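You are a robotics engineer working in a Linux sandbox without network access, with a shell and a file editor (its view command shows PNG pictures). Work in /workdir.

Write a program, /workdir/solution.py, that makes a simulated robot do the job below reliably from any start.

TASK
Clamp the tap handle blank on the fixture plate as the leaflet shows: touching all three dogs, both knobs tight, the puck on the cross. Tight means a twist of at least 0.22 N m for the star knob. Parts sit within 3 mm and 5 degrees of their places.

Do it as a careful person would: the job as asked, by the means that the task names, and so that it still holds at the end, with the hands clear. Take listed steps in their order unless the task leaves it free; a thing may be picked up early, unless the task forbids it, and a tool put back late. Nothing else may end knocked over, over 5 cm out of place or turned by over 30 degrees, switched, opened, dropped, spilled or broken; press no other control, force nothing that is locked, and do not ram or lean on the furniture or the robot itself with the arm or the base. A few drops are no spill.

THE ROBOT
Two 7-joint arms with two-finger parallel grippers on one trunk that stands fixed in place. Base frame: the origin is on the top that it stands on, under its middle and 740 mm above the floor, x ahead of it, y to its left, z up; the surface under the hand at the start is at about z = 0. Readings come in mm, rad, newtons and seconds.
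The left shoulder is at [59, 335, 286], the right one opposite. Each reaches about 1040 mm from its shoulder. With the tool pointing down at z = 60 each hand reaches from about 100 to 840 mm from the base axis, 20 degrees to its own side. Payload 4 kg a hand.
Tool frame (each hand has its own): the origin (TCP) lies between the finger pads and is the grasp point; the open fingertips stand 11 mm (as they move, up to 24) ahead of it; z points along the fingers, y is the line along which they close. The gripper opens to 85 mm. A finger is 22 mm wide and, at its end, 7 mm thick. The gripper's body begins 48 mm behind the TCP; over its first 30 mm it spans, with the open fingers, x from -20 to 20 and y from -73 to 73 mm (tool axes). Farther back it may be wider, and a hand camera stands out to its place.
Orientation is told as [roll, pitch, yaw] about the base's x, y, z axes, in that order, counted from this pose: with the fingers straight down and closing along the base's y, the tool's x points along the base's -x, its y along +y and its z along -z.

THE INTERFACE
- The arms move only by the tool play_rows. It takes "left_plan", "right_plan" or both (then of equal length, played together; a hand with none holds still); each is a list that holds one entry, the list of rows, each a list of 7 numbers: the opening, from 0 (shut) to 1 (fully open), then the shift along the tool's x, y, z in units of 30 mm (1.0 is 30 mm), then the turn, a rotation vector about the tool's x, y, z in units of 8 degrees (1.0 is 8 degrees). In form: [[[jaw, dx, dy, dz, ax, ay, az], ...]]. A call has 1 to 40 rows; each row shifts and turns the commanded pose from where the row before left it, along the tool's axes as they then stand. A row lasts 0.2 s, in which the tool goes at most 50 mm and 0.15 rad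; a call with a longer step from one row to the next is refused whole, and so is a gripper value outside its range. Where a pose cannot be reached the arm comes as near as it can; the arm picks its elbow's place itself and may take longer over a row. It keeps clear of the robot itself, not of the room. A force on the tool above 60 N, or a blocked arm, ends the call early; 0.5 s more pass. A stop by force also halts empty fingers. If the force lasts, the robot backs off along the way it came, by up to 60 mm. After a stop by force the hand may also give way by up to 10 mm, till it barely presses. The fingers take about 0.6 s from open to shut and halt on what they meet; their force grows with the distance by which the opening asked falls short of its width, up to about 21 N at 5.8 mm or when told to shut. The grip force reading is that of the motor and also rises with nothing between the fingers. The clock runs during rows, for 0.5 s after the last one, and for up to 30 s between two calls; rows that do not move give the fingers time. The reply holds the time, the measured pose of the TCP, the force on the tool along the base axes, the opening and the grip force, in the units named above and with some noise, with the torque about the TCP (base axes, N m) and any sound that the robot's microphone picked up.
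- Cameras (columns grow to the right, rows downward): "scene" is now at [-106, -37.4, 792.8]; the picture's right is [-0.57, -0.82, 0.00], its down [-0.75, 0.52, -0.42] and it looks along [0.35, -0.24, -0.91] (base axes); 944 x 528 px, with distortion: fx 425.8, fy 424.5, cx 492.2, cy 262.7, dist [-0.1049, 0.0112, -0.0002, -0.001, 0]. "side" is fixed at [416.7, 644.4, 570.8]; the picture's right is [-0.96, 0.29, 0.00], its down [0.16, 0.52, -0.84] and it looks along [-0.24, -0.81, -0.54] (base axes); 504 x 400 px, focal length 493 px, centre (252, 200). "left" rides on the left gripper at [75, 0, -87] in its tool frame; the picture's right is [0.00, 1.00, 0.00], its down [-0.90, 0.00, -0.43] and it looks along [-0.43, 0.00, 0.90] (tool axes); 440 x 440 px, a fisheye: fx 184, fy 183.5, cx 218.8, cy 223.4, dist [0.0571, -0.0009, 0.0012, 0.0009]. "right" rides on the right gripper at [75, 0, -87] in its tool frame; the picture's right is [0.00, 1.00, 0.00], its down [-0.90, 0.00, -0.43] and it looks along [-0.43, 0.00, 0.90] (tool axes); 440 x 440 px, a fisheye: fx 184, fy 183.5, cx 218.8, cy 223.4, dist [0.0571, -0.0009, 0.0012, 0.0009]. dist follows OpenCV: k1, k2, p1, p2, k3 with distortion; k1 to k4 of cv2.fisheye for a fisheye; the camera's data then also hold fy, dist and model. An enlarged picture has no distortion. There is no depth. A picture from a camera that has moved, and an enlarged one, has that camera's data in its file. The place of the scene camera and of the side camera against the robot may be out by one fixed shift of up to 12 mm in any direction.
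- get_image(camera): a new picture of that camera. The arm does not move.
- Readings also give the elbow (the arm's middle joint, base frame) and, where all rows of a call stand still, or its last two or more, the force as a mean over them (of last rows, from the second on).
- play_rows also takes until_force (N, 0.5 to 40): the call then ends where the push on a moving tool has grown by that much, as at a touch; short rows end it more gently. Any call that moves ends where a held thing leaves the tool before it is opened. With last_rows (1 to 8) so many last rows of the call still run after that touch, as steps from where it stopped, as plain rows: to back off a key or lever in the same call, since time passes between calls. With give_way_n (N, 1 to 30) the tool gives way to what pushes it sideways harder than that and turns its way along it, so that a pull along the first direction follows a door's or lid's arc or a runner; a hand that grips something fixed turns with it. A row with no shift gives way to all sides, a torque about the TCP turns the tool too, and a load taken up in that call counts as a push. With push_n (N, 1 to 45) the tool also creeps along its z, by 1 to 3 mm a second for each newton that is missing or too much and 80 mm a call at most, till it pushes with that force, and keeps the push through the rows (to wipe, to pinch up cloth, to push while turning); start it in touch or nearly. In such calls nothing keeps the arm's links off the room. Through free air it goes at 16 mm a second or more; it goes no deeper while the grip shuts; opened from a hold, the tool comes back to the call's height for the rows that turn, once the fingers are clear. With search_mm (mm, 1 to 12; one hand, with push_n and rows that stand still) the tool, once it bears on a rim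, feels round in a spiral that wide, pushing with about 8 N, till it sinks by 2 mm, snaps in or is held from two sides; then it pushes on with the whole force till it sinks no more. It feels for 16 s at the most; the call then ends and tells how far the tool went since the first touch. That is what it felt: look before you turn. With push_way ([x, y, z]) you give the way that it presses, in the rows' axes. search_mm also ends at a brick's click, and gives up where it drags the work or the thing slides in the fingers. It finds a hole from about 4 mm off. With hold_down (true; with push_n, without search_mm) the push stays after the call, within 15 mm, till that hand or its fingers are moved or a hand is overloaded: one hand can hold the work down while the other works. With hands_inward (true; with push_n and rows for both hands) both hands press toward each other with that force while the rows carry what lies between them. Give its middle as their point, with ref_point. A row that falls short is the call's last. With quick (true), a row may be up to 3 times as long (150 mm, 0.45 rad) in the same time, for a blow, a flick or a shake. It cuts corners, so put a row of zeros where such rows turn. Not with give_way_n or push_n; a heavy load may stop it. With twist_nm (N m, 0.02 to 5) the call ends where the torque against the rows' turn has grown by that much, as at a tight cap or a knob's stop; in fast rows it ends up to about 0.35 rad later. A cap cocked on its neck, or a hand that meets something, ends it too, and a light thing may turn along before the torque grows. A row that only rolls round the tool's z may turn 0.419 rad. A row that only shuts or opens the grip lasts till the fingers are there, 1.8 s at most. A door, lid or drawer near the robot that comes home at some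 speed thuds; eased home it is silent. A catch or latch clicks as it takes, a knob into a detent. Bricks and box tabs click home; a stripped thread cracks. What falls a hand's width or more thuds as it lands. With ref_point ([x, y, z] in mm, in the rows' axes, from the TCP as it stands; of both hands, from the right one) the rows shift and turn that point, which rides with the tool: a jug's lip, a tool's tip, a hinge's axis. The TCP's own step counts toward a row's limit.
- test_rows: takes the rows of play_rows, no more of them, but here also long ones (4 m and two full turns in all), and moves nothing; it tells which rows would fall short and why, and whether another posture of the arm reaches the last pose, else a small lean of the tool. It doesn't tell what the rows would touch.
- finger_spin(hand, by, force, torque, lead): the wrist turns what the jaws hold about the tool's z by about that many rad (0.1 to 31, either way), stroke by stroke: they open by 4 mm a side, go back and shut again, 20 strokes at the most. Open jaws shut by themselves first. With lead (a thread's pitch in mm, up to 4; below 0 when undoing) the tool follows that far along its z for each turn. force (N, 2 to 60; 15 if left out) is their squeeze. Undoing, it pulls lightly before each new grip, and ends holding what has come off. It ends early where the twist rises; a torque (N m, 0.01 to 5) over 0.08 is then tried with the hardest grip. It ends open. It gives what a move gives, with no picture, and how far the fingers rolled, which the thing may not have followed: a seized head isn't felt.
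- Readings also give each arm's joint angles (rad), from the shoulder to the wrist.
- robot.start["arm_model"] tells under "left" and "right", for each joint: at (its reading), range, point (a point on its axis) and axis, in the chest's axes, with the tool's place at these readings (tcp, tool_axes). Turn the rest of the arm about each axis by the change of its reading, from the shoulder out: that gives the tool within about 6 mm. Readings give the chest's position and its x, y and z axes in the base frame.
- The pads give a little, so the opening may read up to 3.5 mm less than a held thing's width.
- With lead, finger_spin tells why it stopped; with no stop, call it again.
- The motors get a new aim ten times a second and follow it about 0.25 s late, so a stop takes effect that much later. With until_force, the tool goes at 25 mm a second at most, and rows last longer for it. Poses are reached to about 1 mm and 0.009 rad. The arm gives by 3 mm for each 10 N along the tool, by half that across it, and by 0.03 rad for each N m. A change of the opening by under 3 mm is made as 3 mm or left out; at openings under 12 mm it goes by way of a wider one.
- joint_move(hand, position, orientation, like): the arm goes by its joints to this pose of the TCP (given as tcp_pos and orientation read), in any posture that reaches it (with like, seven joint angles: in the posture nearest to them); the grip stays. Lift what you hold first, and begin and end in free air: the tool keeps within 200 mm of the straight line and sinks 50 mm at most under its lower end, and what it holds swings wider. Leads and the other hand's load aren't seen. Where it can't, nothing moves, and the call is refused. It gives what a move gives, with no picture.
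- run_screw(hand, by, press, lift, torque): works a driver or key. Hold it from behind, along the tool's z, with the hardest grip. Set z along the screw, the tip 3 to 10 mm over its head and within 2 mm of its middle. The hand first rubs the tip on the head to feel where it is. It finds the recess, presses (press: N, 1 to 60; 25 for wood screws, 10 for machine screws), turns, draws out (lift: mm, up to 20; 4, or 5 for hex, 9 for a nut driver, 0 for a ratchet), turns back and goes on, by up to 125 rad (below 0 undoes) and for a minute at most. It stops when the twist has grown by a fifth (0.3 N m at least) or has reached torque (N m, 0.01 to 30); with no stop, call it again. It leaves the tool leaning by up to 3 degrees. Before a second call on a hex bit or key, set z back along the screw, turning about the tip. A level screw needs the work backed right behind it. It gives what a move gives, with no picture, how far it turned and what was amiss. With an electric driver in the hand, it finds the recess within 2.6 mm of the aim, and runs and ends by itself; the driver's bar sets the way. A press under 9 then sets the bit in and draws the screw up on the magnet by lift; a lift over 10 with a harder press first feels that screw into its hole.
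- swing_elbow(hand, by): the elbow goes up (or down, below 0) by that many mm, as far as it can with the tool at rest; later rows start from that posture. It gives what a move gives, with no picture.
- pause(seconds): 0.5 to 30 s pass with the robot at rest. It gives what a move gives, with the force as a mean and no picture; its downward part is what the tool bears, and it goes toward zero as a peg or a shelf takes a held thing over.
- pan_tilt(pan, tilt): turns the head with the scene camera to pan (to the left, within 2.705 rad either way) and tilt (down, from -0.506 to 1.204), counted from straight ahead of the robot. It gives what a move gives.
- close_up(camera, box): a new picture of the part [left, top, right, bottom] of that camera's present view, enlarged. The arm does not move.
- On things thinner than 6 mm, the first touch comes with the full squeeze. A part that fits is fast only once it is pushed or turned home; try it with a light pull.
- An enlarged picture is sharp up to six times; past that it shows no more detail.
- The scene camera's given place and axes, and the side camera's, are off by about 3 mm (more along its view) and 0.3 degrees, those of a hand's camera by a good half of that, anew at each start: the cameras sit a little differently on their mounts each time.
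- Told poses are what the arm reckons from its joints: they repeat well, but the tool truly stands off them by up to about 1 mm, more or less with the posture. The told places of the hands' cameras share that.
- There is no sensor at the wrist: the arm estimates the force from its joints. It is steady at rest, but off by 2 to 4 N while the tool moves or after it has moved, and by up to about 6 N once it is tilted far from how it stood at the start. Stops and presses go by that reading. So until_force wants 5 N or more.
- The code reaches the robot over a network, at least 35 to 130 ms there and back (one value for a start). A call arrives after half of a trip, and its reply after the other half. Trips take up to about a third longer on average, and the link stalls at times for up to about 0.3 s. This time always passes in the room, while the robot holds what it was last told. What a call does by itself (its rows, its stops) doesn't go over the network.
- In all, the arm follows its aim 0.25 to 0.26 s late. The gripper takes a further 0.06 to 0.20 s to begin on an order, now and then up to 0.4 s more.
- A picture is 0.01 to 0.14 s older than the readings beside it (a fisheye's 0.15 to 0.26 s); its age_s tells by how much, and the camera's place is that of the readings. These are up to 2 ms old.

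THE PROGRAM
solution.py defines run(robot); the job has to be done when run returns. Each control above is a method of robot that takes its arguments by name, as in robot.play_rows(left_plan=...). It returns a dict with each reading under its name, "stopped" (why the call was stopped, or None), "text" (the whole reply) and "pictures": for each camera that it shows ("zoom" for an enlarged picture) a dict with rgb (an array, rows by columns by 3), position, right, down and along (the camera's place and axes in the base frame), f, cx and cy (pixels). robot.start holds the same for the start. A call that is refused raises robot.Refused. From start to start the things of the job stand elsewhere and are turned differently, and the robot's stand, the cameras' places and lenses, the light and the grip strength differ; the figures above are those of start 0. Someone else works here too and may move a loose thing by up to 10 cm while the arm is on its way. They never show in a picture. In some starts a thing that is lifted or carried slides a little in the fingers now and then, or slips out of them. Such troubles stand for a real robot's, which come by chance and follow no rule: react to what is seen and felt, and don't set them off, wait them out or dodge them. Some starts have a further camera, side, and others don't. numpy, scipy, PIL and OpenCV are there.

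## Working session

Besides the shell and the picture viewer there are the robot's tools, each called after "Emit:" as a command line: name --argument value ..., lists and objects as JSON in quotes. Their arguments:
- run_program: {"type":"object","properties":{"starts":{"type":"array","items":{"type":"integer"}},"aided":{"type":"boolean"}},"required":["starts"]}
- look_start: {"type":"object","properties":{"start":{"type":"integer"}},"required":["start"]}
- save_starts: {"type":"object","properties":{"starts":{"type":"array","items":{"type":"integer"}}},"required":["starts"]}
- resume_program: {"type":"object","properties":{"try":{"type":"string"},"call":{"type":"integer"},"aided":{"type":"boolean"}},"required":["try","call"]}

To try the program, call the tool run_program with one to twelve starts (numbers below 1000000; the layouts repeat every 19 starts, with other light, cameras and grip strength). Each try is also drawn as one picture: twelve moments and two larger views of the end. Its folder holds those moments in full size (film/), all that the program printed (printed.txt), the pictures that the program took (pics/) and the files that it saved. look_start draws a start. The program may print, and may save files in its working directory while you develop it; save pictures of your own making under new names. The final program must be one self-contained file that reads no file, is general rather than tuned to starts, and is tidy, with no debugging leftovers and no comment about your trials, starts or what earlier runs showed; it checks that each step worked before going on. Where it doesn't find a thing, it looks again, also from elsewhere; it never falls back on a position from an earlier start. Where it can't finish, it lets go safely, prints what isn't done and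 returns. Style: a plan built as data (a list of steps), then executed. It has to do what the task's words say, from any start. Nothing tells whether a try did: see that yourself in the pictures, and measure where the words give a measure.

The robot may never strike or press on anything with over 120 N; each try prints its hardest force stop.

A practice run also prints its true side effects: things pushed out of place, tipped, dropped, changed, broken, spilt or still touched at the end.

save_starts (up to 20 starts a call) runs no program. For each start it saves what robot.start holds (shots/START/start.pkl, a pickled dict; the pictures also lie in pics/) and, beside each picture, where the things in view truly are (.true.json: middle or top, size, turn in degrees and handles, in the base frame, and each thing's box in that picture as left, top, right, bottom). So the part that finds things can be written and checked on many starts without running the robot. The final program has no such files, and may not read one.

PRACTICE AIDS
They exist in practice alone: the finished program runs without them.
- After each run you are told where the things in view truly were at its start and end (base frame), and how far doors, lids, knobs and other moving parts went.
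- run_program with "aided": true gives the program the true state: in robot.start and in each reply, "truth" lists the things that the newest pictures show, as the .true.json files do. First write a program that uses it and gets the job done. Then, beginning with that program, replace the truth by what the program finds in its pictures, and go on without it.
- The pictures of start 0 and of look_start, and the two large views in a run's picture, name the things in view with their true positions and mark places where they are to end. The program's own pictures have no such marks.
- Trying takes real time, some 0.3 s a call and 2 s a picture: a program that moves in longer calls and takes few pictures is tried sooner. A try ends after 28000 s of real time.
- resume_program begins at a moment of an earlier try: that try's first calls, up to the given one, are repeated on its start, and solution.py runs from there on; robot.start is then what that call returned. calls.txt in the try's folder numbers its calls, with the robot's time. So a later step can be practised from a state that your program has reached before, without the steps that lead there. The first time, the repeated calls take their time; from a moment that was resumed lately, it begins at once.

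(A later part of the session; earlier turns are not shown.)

View /workdir/runs/064_start226/film.png

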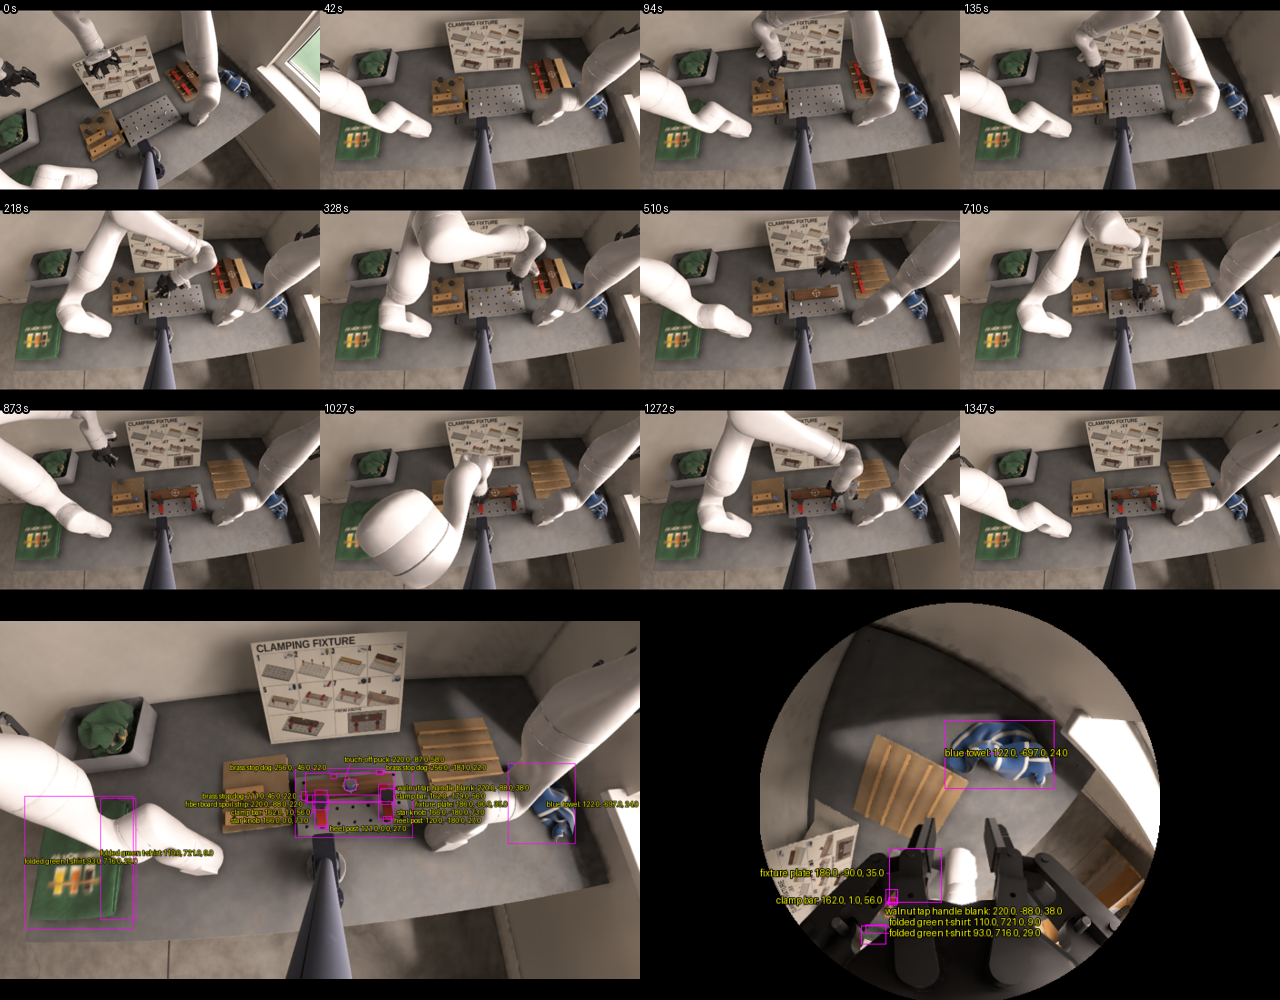

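View /workdir/runs/064_start224/film.png

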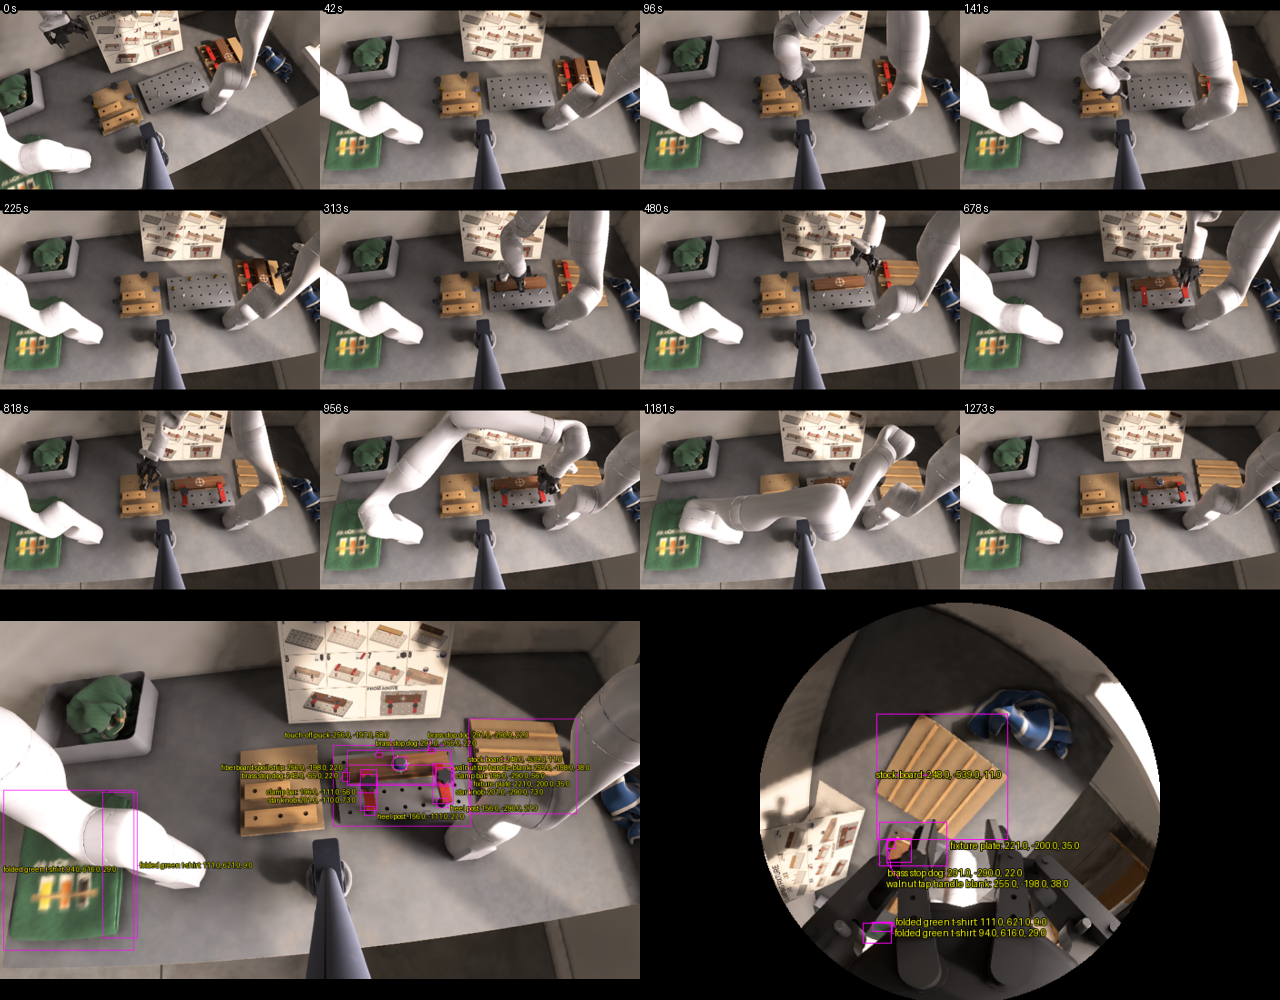

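```bash
cd /workdir; sed -n 1,520p solution.py
```

```text
"""Clamp the tap handle blank on the fixture plate, in the order that the leaflet gives.

Poses are 4x4 matrices in the base frame. Lengths are in mm; angles are in degrees, joint angles in rad.
"""
import copy
import functools
import itertools
from collections import Counter
from dataclasses import dataclass

import cv2
import numpy as np
from scipy.spatial.transform import Rotation


class Trouble(Exception):
    """A move or a step did not turn out as meant."""


# ---------------------------------------------------------------- geometry

X, Y, Z = np.eye(3)
DOWN = np.diag([-1.0, 1.0, -1.0, 1.0])  # a tool with its fingers straight down


def norm(vectors):
    return np.linalg.norm(vectors, axis=-1)


def unit(vectors):
    return vectors / np.maximum(norm(vectors), 1e-9)[..., None]


def frame(axes, origin):
    pose = np.zeros(np.broadcast_shapes(np.shape(axes)[:-2], np.shape(origin)[:-1]) + (4, 4))
    pose[..., :3, :3], pose[..., :3, 3], pose[..., 3, 3] = axes, origin, 1
    return pose


def shift(x=0.0, y=0.0, z=0.0):
    return frame(np.eye(3), np.stack(np.broadcast_arrays(x, y, z), -1))


def spin(vectors):
    """The rotation matrices of rotation vectors (rad)."""
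    vectors = np.asarray(vectors, float)
    return Rotation.from_rotvec(vectors.reshape(-1, 3)).as_matrix().reshape(vectors.shape + (3,))


def turn(axis, degrees):
    return frame(spin(np.radians(degrees)[..., None] * axis), np.zeros(3))


def inverse(pose):
    back = np.swapaxes(pose[..., :3, :3], -1, -2)
    return frame(back, -(back @ pose[..., :3, 3:])[..., 0])


def carry(pose, points):
    """Points (n, 3), given in the frame of each pose, in the frame that the poses are given in."""
    return points @ np.swapaxes(pose[..., :3, :3], -1, -2) + pose[..., None, :3, 3]


def origin(pose):
    return pose[..., :3, 3]


def rotation_between(a, b):
    """The rotation vector (rad, base axes) that turns pose a into pose b."""
    matrix = b[..., :3, :3] @ np.swapaxes(a[..., :3, :3], -1, -2)
    return Rotation.from_matrix(matrix.reshape(-1, 3, 3)).as_rotvec().reshape(matrix.shape[:-1])


def apart(a, b):
    """How far two poses are apart, in mm and in degrees."""
    trace = (a[..., :3, :3] * b[..., :3, :3]).sum((-1, -2))
    return norm(origin(a) - origin(b)), np.degrees(np.arccos(np.clip((trace - 1) / 2, -1, 1)))


def angle(a, b):
    return np.degrees(np.arccos(np.clip((unit(a) * unit(b)).sum(-1), -1, 1)))


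def tilt(pose):
    return angle(pose[..., :3, 2], Z)


def heading(pose):
    return np.degrees(np.arctan2(pose[..., 1, 0], pose[..., 0, 0]))


def best_of(rated):
    """Of pairs of a score and a candidate, the one with the highest score."""
    return max(rated, key=lambda pair: pair[0], default=(0, None))


def grid(*values):
    """All combinations of the values, as one flat array for each."""
    return [axis.ravel() for axis in np.meshgrid(*values, indexing='ij')]


# ---------------------------------------------------------------- the things of the job

@dataclass(frozen=True)
class Solid:
    """An upright prism: a box or, if round, a cylinder, which may have lobes. A box may slope down to its nose."""
    x: float
    y: float
    half_x: float
    half_y: float
    low: float
    high: float
    round: bool = False
    colour: str = ''
    lobe_depth: float = 0.0
    bevel: float = 0.0
    nose: tuple = (0.0, 0.0)  # length and drop of the slope


def box(length, width, low, high, x=0.0, y=0.0, **looks):
    return Solid(x, y, length / 2, width / 2, low, high, **looks)


def rod(diameter, low, high, x=0.0, y=0.0, **looks):
    return Solid(x, y, diameter / 2, diameter / 2, low, high, True, **looks)


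def circle(diameter, x, y, z, lobe_depth=0.0):
    around = np.linspace(0, 2 * np.pi, 49)
    radius = diameter / 2 - lobe_depth * np.sin(3 * around) ** 2
    return np.c_[x + radius * np.cos(around), y + radius * np.sin(around), np.full(49, z)]


PLATE_TOP = 18.0
STUDS = [(-90, -20), (90, -20)]
HOLES = [(u, v) for u in range(-135, 136, 45) for v in (-65, -20, 25, 70) if (u, v) not in STUDS]
FIXTURES = ('plate', 'board', 'leaflet')
PARTS = {'blank': 1, 'strip': 1, 'bar': 2, 'puck': 1, 'dog': 3, 'knob': 2, 'post': 2}  # how many there are of each
SYMMETRY = {'plate': 360, 'blank': 180, 'strip': 180, 'bar': 360, 'puck': 15, 'dog': 15, 'knob': 60, 'post': 15}
WIDTHS = {'blank': 55, 'strip': 55, 'bar': 24, 'puck': 30, 'dog': 16, 'knob': 37.5, 'post': 22}  # between the fingers

SOLIDS = {
    'plate': [box(320, 180, 0, PLATE_TOP)] + [rod(8, PLATE_TOP, 70, *stud) for stud in STUDS],
    'board': [box(230, 200, 0, 12, colour='plywood'), box(40, 170, 12, 28, -80, 0), box(40, 110, 12, 28, -10, 30),
              rod(7, 12, 22, 70, -28), rod(7, 12, 22, 70, 52)],
    'leaflet': [box(308, 420, -2, 0, 154)],
    'dog': [rod(16, 0, 22, colour='brass', bevel=0.3), rod(9.5, -13.5, 0, colour='brass')],
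    'post': [rod(22, 0, 32, colour='grey', bevel=0.2), rod(9.5, -13.5, 0, colour='grey')],
    'knob': [rod(41.8, 11.5, 23, colour='grey', lobe_depth=5, bevel=0.5), rod(18, 0, 11.5)],
    'puck': [rod(30, 0, 12, colour='blue', bevel=0.2), rod(24.7, 12, 16)],
    'strip': [box(250, 55, 0, 8, colour='fibreboard')],
    'blank': [box(250, 55, 0, 24, colour='walnut')],
    'bar': [box(103, 24, 0, 12, -4.5, colour='red', nose=(17, 9))],
    'column': [rod(94, 0, 345)],
    'guard': [rod(112, 0, 345)],  # the room that the robot keeps free round a column
    'mast': [rod(110, 0, 55), box(170, 76, 50, 120, -15), rod(84, 110, 900, -55)],
    'link': [rod(112, -56, 56)],
}
MARKS = {  # lines that show on a thing's upper side or, at z = 0, on its underside
    'plate': [circle(10, *hole, PLATE_TOP) for hole in HOLES],
    'board': [circle(10.5, *hole, 28) for hole in ((-80, -60), (-80, 0), (-80, 60), (-10, 0), (-10, 60))],
    'blank': [circle(diameter, 0, 0, 24) for diameter in (36.8, 40.2)],
    'bar': [circle(9.6, 0, 0, 12), circle(9.6, 0, 0, 0), np.array([[30, -12, 12], [30, 12, 12]])],
}
FACES = {  # the height and the colour of an upper and a lower face
    'puck': [(16, 'steel'), (0, 'blue')], 'knob': [(23, 'grey'), (0, 'brass')],
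}
EXTENT = {kind: max(np.hypot(abs(s.x) + s.half_x, abs(s.y) + s.half_y) for s in solids) + 20
          for kind, solids in SOLIDS.items()}


def is_round(kind):
    return SOLIDS[kind][0].round


def attitudes(tilts, step=360, spins=(0,)):
    """Ways to stand or lie: spun about the own axis, then tilted toward azimuths a step apart."""
    tilts, azimuths, spins = grid(tilts, np.arange(0, 360, step), spins)
    return (turn(Z, azimuths) @ turn(Y, tilts) @ turn(Z, spins))[(tilts % 180 > 0) | (azimuths == 0)]


@dataclass(eq=False)
class Thing:
    kind: str
    pose: np.ndarray

    @property
    def centre(self):
        solid = SOLIDS[self.kind][0]
        return (self.pose @ [solid.x, solid.y, (solid.low + solid.high) / 2, 1])[:3]

    @property
    def bottom(self):
        return carry(self.pose, rim_points(self.kind))[:, 2].min()

    def turn_by(self, vector):
        """Turns the thing about its centre by a rotation vector (rad)."""
        self.pose = frame(spin(vector), self.centre) @ shift(*-self.centre) @ self.pose


def solid_distance(solid, points):
    """The signed distance from a solid of points given in its thing's frame."""
    def outside(a, b):
        return np.sqrt(np.maximum(a, 0) ** 2 + np.maximum(b, 0) ** 2) + np.minimum(np.maximum(a, b), 0)

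    x, y, z = points[..., 0] - solid.x, points[..., 1] - solid.y, points[..., 2]
    if solid.round:
        side = np.sqrt(x * x + y * y) - solid.half_x
        if solid.lobe_depth:
            side += solid.lobe_depth * np.sin(3 * np.arctan2(y, x)) ** 2
    else:
        side = outside(np.abs(x) - solid.half_x, np.abs(y) - solid.half_y)
    nose, drop = solid.nose
    top = solid.high - drop * np.clip((x - solid.half_x) / nose + 1, 0, 1) if nose else solid.high
    return outside(side, np.maximum(solid.low - z, z - top))


@functools.cache
def rims_of(solid):
    """The closed upper and lower outline of a solid."""
    if solid.round:
        rims = (solid.half_x - solid.bevel, solid.high - solid.bevel / 2), (solid.half_x, solid.low)
        return tuple(circle(2 * radius, solid.x, solid.y, z, solid.lobe_depth) for radius, z in rims)
    x, y, (nose, drop) = solid.half_x, solid.half_y, solid.nose
    side = [(-x, y, 0), (x - nose, y, 0), (x, y, -drop)] if nose else [(-x, y, 0), (x, y, 0)]
    upper = np.array([*(np.array(side) * [1, -1, 1]), *side[::-1], (-x, -y, 0)]) + [solid.x, solid.y, solid.high]
    return upper, upper * [1, 1, 0] + solid.low * Z


def rim_points(kind):
    return np.vstack([rim for solid in SOLIDS[kind] for rim in rims_of(solid)])


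@functools.cache
def balls_of(kind):
    """Balls (x, y, z, radius) that fill a thing."""
    balls = []
    for solid in SOLIDS[kind]:
        half = np.array([solid.half_x, solid.half_y, (solid.high - solid.low) / 2])
        radius = min(half.min(), 8)
        spans = [np.linspace(radius - h, h - radius, int(np.ceil((h - radius) / 7)) + 1) for h in half]
        points = np.stack(grid(*spans), -1)
        if solid.round:
            points[:, :2] = unit(points[:, :2]) * np.abs(points[:, :2]).max(1, keepdims=True)
        balls += [[*point, radius] for point in points + [solid.x, solid.y, (solid.high + solid.low) / 2]]
    return np.array(balls)


def carry_balls(pose, balls):
    return np.c_[carry(pose, balls[:, :3]), balls[:, 3]]


def fingertip(opening):
    """How far the fingertips stand ahead of the TCP."""
    return np.sqrt(57.1 ** 2 - (opening / 2 - 5) ** 2) - 32.9


def gripper_balls(opening):
    """Balls (x, y, z, radius) that fill the gripper, in the tool frame; the first eight are the fingertips' corners."""
    tip, half = fingertip(opening), opening / 2
    knuckle, crank = np.array([half + 21.5, tip - 55]), np.array([52.5 + opening / 14, -66 - opening / 4.5])
    finger = [(x, half + y, tip, 0) for x in (-11, 11) for y in (0, 7)]
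    finger += [(x, half + 3.5, tip - z, 3.5) for x in (-7.5, 0, 7.5) for z in (3.5, 9, 15, 22, 29, 36)]
    finger += [(x, half + 7, tip - z, 6.5) for x in (-4.5, 4.5) for z in (13, 22, 31)]
    finger += [(0, half + 10, tip - 41, 11)]
    finger += [(x, half + 8, tip - 51, 9.5) for x in (-8, 8)]
    finger += [(x, *point, 10) for x in (-9.5, 9.5) for point in np.linspace(knuckle, crank, 4)]
    balls = [(x, side * y, z, radius) for x, y, z, radius in finger for side in (1, -1)]
    balls += [(0, y, z, 21) for y in (-20, 0, 20) for z in (-68, -88)]
    balls += [(0, 0, -118, 40), (0, 0, -145, 40), (-38, 0, -98, 20), (-38, 0, -114, 20), (52, 0, -105, 18),
              (83, 0, -100, 24)]
    balls += [(57, y, -155, 27) for y in (-28, 0, 28)] + [(0, 0, z, 46) for z in (-185, -225, -265, -310)]
    return np.array(balls, float)


def lowest(poses, balls):
    """The height of the lowest point of balls that ride with the poses."""
    heights = (poses[..., 2, :3] @ ball[:3] - ball[3] for ball in balls)
    return functools.reduce(np.minimum, heights) + poses[..., 2, 3]


class World:
    """What is known to stand on the table. Beyond the area of the job the hands keep high."""

    def __init__(self, things=()):
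        self.things = list(things)
        self.lost = []  # things that are no longer where they were last known to be
        self.area = None

    def all(self, kind):
        return [thing for thing in self.things if thing.kind == kind]

    @property
    def plate(self):
        return self.all('plate')[0]

    def add(self, thing):
        self.things.append(thing)
        if thing.kind != 'leaflet':
            places = carry(thing.pose, np.vstack(rims_of(SOLIDS[thing.kind][0])))[:, :2]
            corners = np.vstack([places - 100, places + 100, *(() if self.area is None else self.area)])
            self.area = corners.min(0), corners.max(0)

    def forget(self, thing):
        self.things.remove(thing)
        self.lost.append(thing)

    def without(self, thing):
        return World(other for other in self.things if other is not thing)

    def missing(self, kind):
        return PARTS[kind] - len(self.all(kind))

    def distance_to_limits(self, points, floor):
        """The distance of points from a floor over the table and from the limits that the hands keep within."""
        x, y, z = np.moveaxis(points, -1, 0)
        if self.area is None:
            above = z - 270
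        else:
            inside = np.minimum(points[..., :2] - self.area[0], self.area[1] - points[..., :2]).min(-1)
            above = np.minimum(z - floor, np.maximum(inside, z - 170))
        return np.minimum(above, np.minimum(640 - x, 830 - np.abs(y)))

    def distance_to_things(self, points, others=(), ignore=()):
        """The distance of points from the nearest thing, up to 70 mm."""
        flat = points.reshape(-1, 3)
        nearest = np.full(len(flat), 70.0)
        bounds = flat[:, :2].min(0), flat[:, :2].max(0)
        for thing in [*self.things, *others]:
            place = origin(thing.pose)[:2]
            if thing in ignore or norm(place - np.clip(place, *bounds)) > EXTENT[thing.kind] + 70:
                continue
            local = carry(inverse(thing.pose), flat)
            for solid in SOLIDS[thing.kind]:
                near = np.flatnonzero((np.abs(local[:, 0] - solid.x) < solid.half_x + 70)
                                      & (np.abs(local[:, 1] - solid.y) < solid.half_y + 70)
                                      & (local[:, 2] < solid.high + 70))
                nearest[near] = np.minimum(nearest[near], solid_distance(solid, local[near]))
        return nearest.reshape(points.shape[:-1])

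    def distance(self, points, others=(), ignore=(), floor=0.0):
        return np.minimum(self.distance_to_limits(points, floor), self.distance_to_things(points, others, ignore))


# ---------------------------------------------------------------- the arms

FULL_OPENING = 85.0
HIGH = 88.0  # the height that hands and loads keep when they travel


class Arm:
    """One arm: its kinematics, its free paths and its moves."""

    def __init__(self, cell, side, start):
        self.cell, self.side = cell, side
        self.opening = min(FULL_OPENING, start[side + '_width'])
        self.held, self.hold, self.held_width = None, None, 0  # the load, its pose in the tool frame and its width
        self.failures, self.out_of_reach = [], []  # tool poses at which something went wrong, or that it can't take
        model = start['arm_model'][side]
        chest = frame(np.transpose(start['chest axes']), start['chest position'])
        self.at, self.limits = np.array(model['at']), np.array(model['range'])
        self.points = carry(chest, np.array(model['point']))
        self.axes = unit(np.array(model['axis']) @ chest[:3, :3].T)
        self.model_tool = chest @ frame(np.transpose(model['tool_axes']), model['tcp'])
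        self.twists = np.zeros((7, 4, 4))
        self.twists[:, :3, :3] = np.cross(np.eye(3), self.axes[:, None])
        self.twists[:, :3, 3] = np.cross(self.points, self.axes)
        self.upright, points, axes = self.forward(np.zeros(7))
        self.signs = np.sign([axis[1 if joint % 2 else 2] for joint, axis in enumerate(axes)])
        self.shoulder = np.array([*points[0, :2], points[1, 2]])
        self.lengths = np.diff([*points[1::2, 2], self.upright[2, 3]])
        self.column, self.guard = (Thing(kind, shift(*self.shoulder[:2])) for kind in ('column', 'guard'))
        outward = np.sign(self.shoulder[1])
        self.rest = shift(*(self.shoulder + [170, 295 * outward, 50])) @ turn(Z, 180 + 60 * outward) @ DOWN
        self.at_rest = self.as_obstacles(self.posture(self.rest)[0])

    # readings

    def reading(self, name):
        return np.array(self.cell.reply[f'{self.side}_{name}'], float)

    @property
    def pose(self):
        axes = Rotation.from_euler('xyz', self.reading('orientation')).as_matrix()
        return frame(axes, self.reading('tcp_pos')) @ DOWN

    @property
    def joints(self):
        return self.reading('joint angles')

    @property
    def width(self):
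        return float(self.reading('width'))

    @property
    def resting(self):
        return apart(self.pose, self.rest)[0] < 20

    # kinematics

    def forward(self, joints):
        """The tool's pose and a point and the axis of each joint."""
        change = (joints - self.at)[..., None, None]
        links = np.eye(4) + np.sin(change) * self.twists + (1 - np.cos(change)) * (self.twists @ self.twists)
        for joint in range(1, 7):
            links[..., joint, :, :] = links[..., joint - 1, :, :] @ links[..., joint, :, :]
        points = carry(links, self.points[:, None])[..., 0, :]
        return links[..., 6, :, :] @ self.model_tool, points, (links[..., :3, :3] @ self.axes[..., None])[..., 0]

    def posture(self, poses):
        """Rough joint angles for tool poses with the elbow up, and how far (rad) they keep from all limits."""
        upper, fore, hand = self.lengths
        x, y, z = np.moveaxis(origin(poses) - hand * poses[..., :3, 2] - self.shoulder, -1, 0)
        span = np.sqrt(x * x + y * y + z * z)
        bend = np.arccos(np.clip((span ** 2 - upper ** 2 - fore ** 2) / (2 * upper * fore), -1, 1))
        swing = np.arctan2(y, x)
        lift = np.arctan2(np.hypot(x, y), z) - np.arctan2(fore * np.sin(bend), upper + fore * np.cos(bend))
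        forearm = spin(swing[..., None] * Z) @ spin((lift + bend)[..., None] * Y)
        wrist = np.swapaxes(forearm, -1, -2) @ poses[..., :3, :3] @ self.upright[:3, :3].T
        joints = self.signs * np.stack([swing, lift, 0 * swing, bend, np.arctan2(wrist[..., 1, 2], wrist[..., 0, 2]),
                                        np.arccos(np.clip(wrist[..., 2, 2], -1, 1)),
                                        np.arctan2(wrist[..., 2, 1], -wrist[..., 2, 0])], -1)
        room = np.minimum(joints - self.limits[:, 0], self.limits[:, 1] - joints) - [0.9, 0, 0, 0, 1.3, 0, 0.25]
        return joints, np.minimum(room.min(-1), np.minimum(bend - 0.35, np.abs(joints[..., 5]) - 0.25))

    def solve(self, pose, joints):
        """The joint angles for a tool pose, near the given ones."""
        for _ in range(6):
            tool, points, axes = self.forward(joints)
            miss = np.r_[(origin(pose) - origin(tool)) / 300, rotation_between(tool, pose)]
            jacobian = np.hstack([np.cross(axes, origin(tool) - points) / 300, axes])
            joints = joints + jacobian @ np.linalg.solve(jacobian.T @ jacobian + 1e-3 * np.eye(6), miss)
        return joints

    def effort(self, poses, since=None):
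        """A cost of going to tool poses: about the seconds it takes, more near joint limits, infinite beyond."""
        joints, room = self.posture(poses)
        seconds = np.abs(joints - (self.joints if since is None else since)).max(-1) / 0.6
        return np.where(room > 0.04, seconds + 25 * np.maximum(0, 0.3 - room), np.inf)

    # free paths

    def link_points(self, joints):
        shoulder, elbow, wrist = np.moveaxis(self.forward(joints)[1][..., 1::2, None, :], -3, 0)
        share = np.linspace(0.2, 1, 5)[:, None]
        return np.concatenate([shoulder + share * (elbow - shoulder), elbow + share * (wrist - elbow)], -2)

    def as_obstacles(self, joints):
        points = [*self.link_points(joints), *carry(self.forward(joints)[0], np.outer([-30, -110, -200], Z))]
        return [Thing('link', shift(*point)) for point in points]

    @property
    def other(self):
        return next(arm for arm in self.cell.arms if arm is not self)

    def link_clearance(self, joints, others=None):
        """How far the upper arm and forearm keep from everything; the other arm counts as resting unless given."""
        body = [self.cell.mast, self.other.guard, *(others or self.other.at_rest)]
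        return self.cell.world.distance(self.link_points(joints), body).min(-1) - 50

    def balls(self):
        """The balls of the gripper and of what it holds."""
        if self.held is None:
            return gripper_balls(self.opening)
        return np.vstack([gripper_balls(self.width), carry_balls(self.hold, balls_of(self.held.kind))])

    def clearance(self, poses, balls, ignore=(), floor=0.0, others=None):
        """How far balls that ride with the tool keep from everything, at each of the poses."""
        body = self.cell.trunk + (others or self.other.at_rest)
        return (self.cell.world.distance(carry(poses, balls[:, :3]), body, ignore, floor) - balls[:, 3]).min(-1)

    def body_clearance(self, poses, others=None):
        """How far the hand keeps from the robot, which guards itself against it as if it were fully open."""
        balls = gripper_balls(FULL_OPENING)
        body = World([self.cell.mast, self.guard, self.other.guard, *(others or self.other.at_rest)])
        return (body.distance_to_things(carry(poses, balls[:, :3])) - balls[:, 3]).min(-1)

    def route(self, goal):
        """Tool poses along a free way to the goal, or None."""
        start, balls = self.pose, self.balls()
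        others = self.other.as_obstacles(self.other.joints)
        ends = self.clearance(np.array([start, goal]), balls, floor=HIGH - 18, others=others)
        first, last = self.joints, self.solve(goal, self.posture(goal)[0])
        middle = self.posture(shift(*(self.shoulder + [300, -0.45 * self.shoulder[1], 20])) @ turn(Z, 180) @ DOWN)[0]
        raised = [[self.solve(shift(z=rise) @ start, first), self.solve(shift(z=rise) @ goal, last)]
                  for rise in (40, 90, 160)]
        ways = [[], raised[0][:1], raised[0][1:], *raised, [middle], [raised[1][0], middle, raised[1][1]]]
        for growth, vias in itertools.product((0.1, 0.0), ways):
            stops = [first, *vias, last]
            joints = np.vstack([np.linspace(a, b, int(np.abs(a - b).max() / 0.04) + 2)
                                for a, b in zip(stops, stops[1:])])
            if np.abs(np.clip(joints, *self.limits.T) - joints).max() > 0.02:
                continue
            poses = self.forward(joints)[0]
            share = np.linspace(0, 1, len(poses))[:, None]
            poses[:, :3, 3] += (1 - share) * origin(start - poses[0]) + share * origin(goal - poses[-1])
            wanted = np.minimum(15, np.minimum(ends[0] - 2 + growth * apart(poses, start)[0],
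                                               ends[1] - 2 + growth * apart(poses, goal)[0]))
            links, body = self.link_clearance(joints, others), self.body_clearance(poses, others)
            if (growth or wanted.min() > 0) and links.min() > min(0, links[0] - 10) \
                    and body.min() > min(4, *body[[0, -1]] - 2) \
                    and (self.clearance(poses, balls, floor=HIGH - 18, others=others) >= wanted).all():
                return [*poses[1:-1], goal]
        return None

    # moves

    def rows(self, poses, step=40.0, twist=7.5):
        """Rows that lead from the present pose along the poses, each of at most `step` mm and `twist` degrees."""
        path = np.array([self.pose, *poses])
        length, swing = apart(path[:-1], path[1:])
        marks = np.r_[0, np.cumsum(np.maximum(np.maximum(length / step, swing / twist), 1e-6))]
        rows, last = [], path[0]
        for mark in np.linspace(0, marks[-1], int(np.ceil(marks[-1])) + 1)[1:]:
            leg = min(np.searchsorted(marks, mark), len(poses))
            a, b, share = path[leg - 1], path[leg], (mark - marks[leg - 1]) / (marks[leg] - marks[leg - 1])
            pose = frame(spin(share * rotation_between(a, b)) @ a[:3, :3], origin(a + share * (b - a)))
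            change = inverse(last) @ pose
            rows.append(self.row(origin(change), np.degrees(rotation_between(np.eye(4), change))))
            last = pose
```

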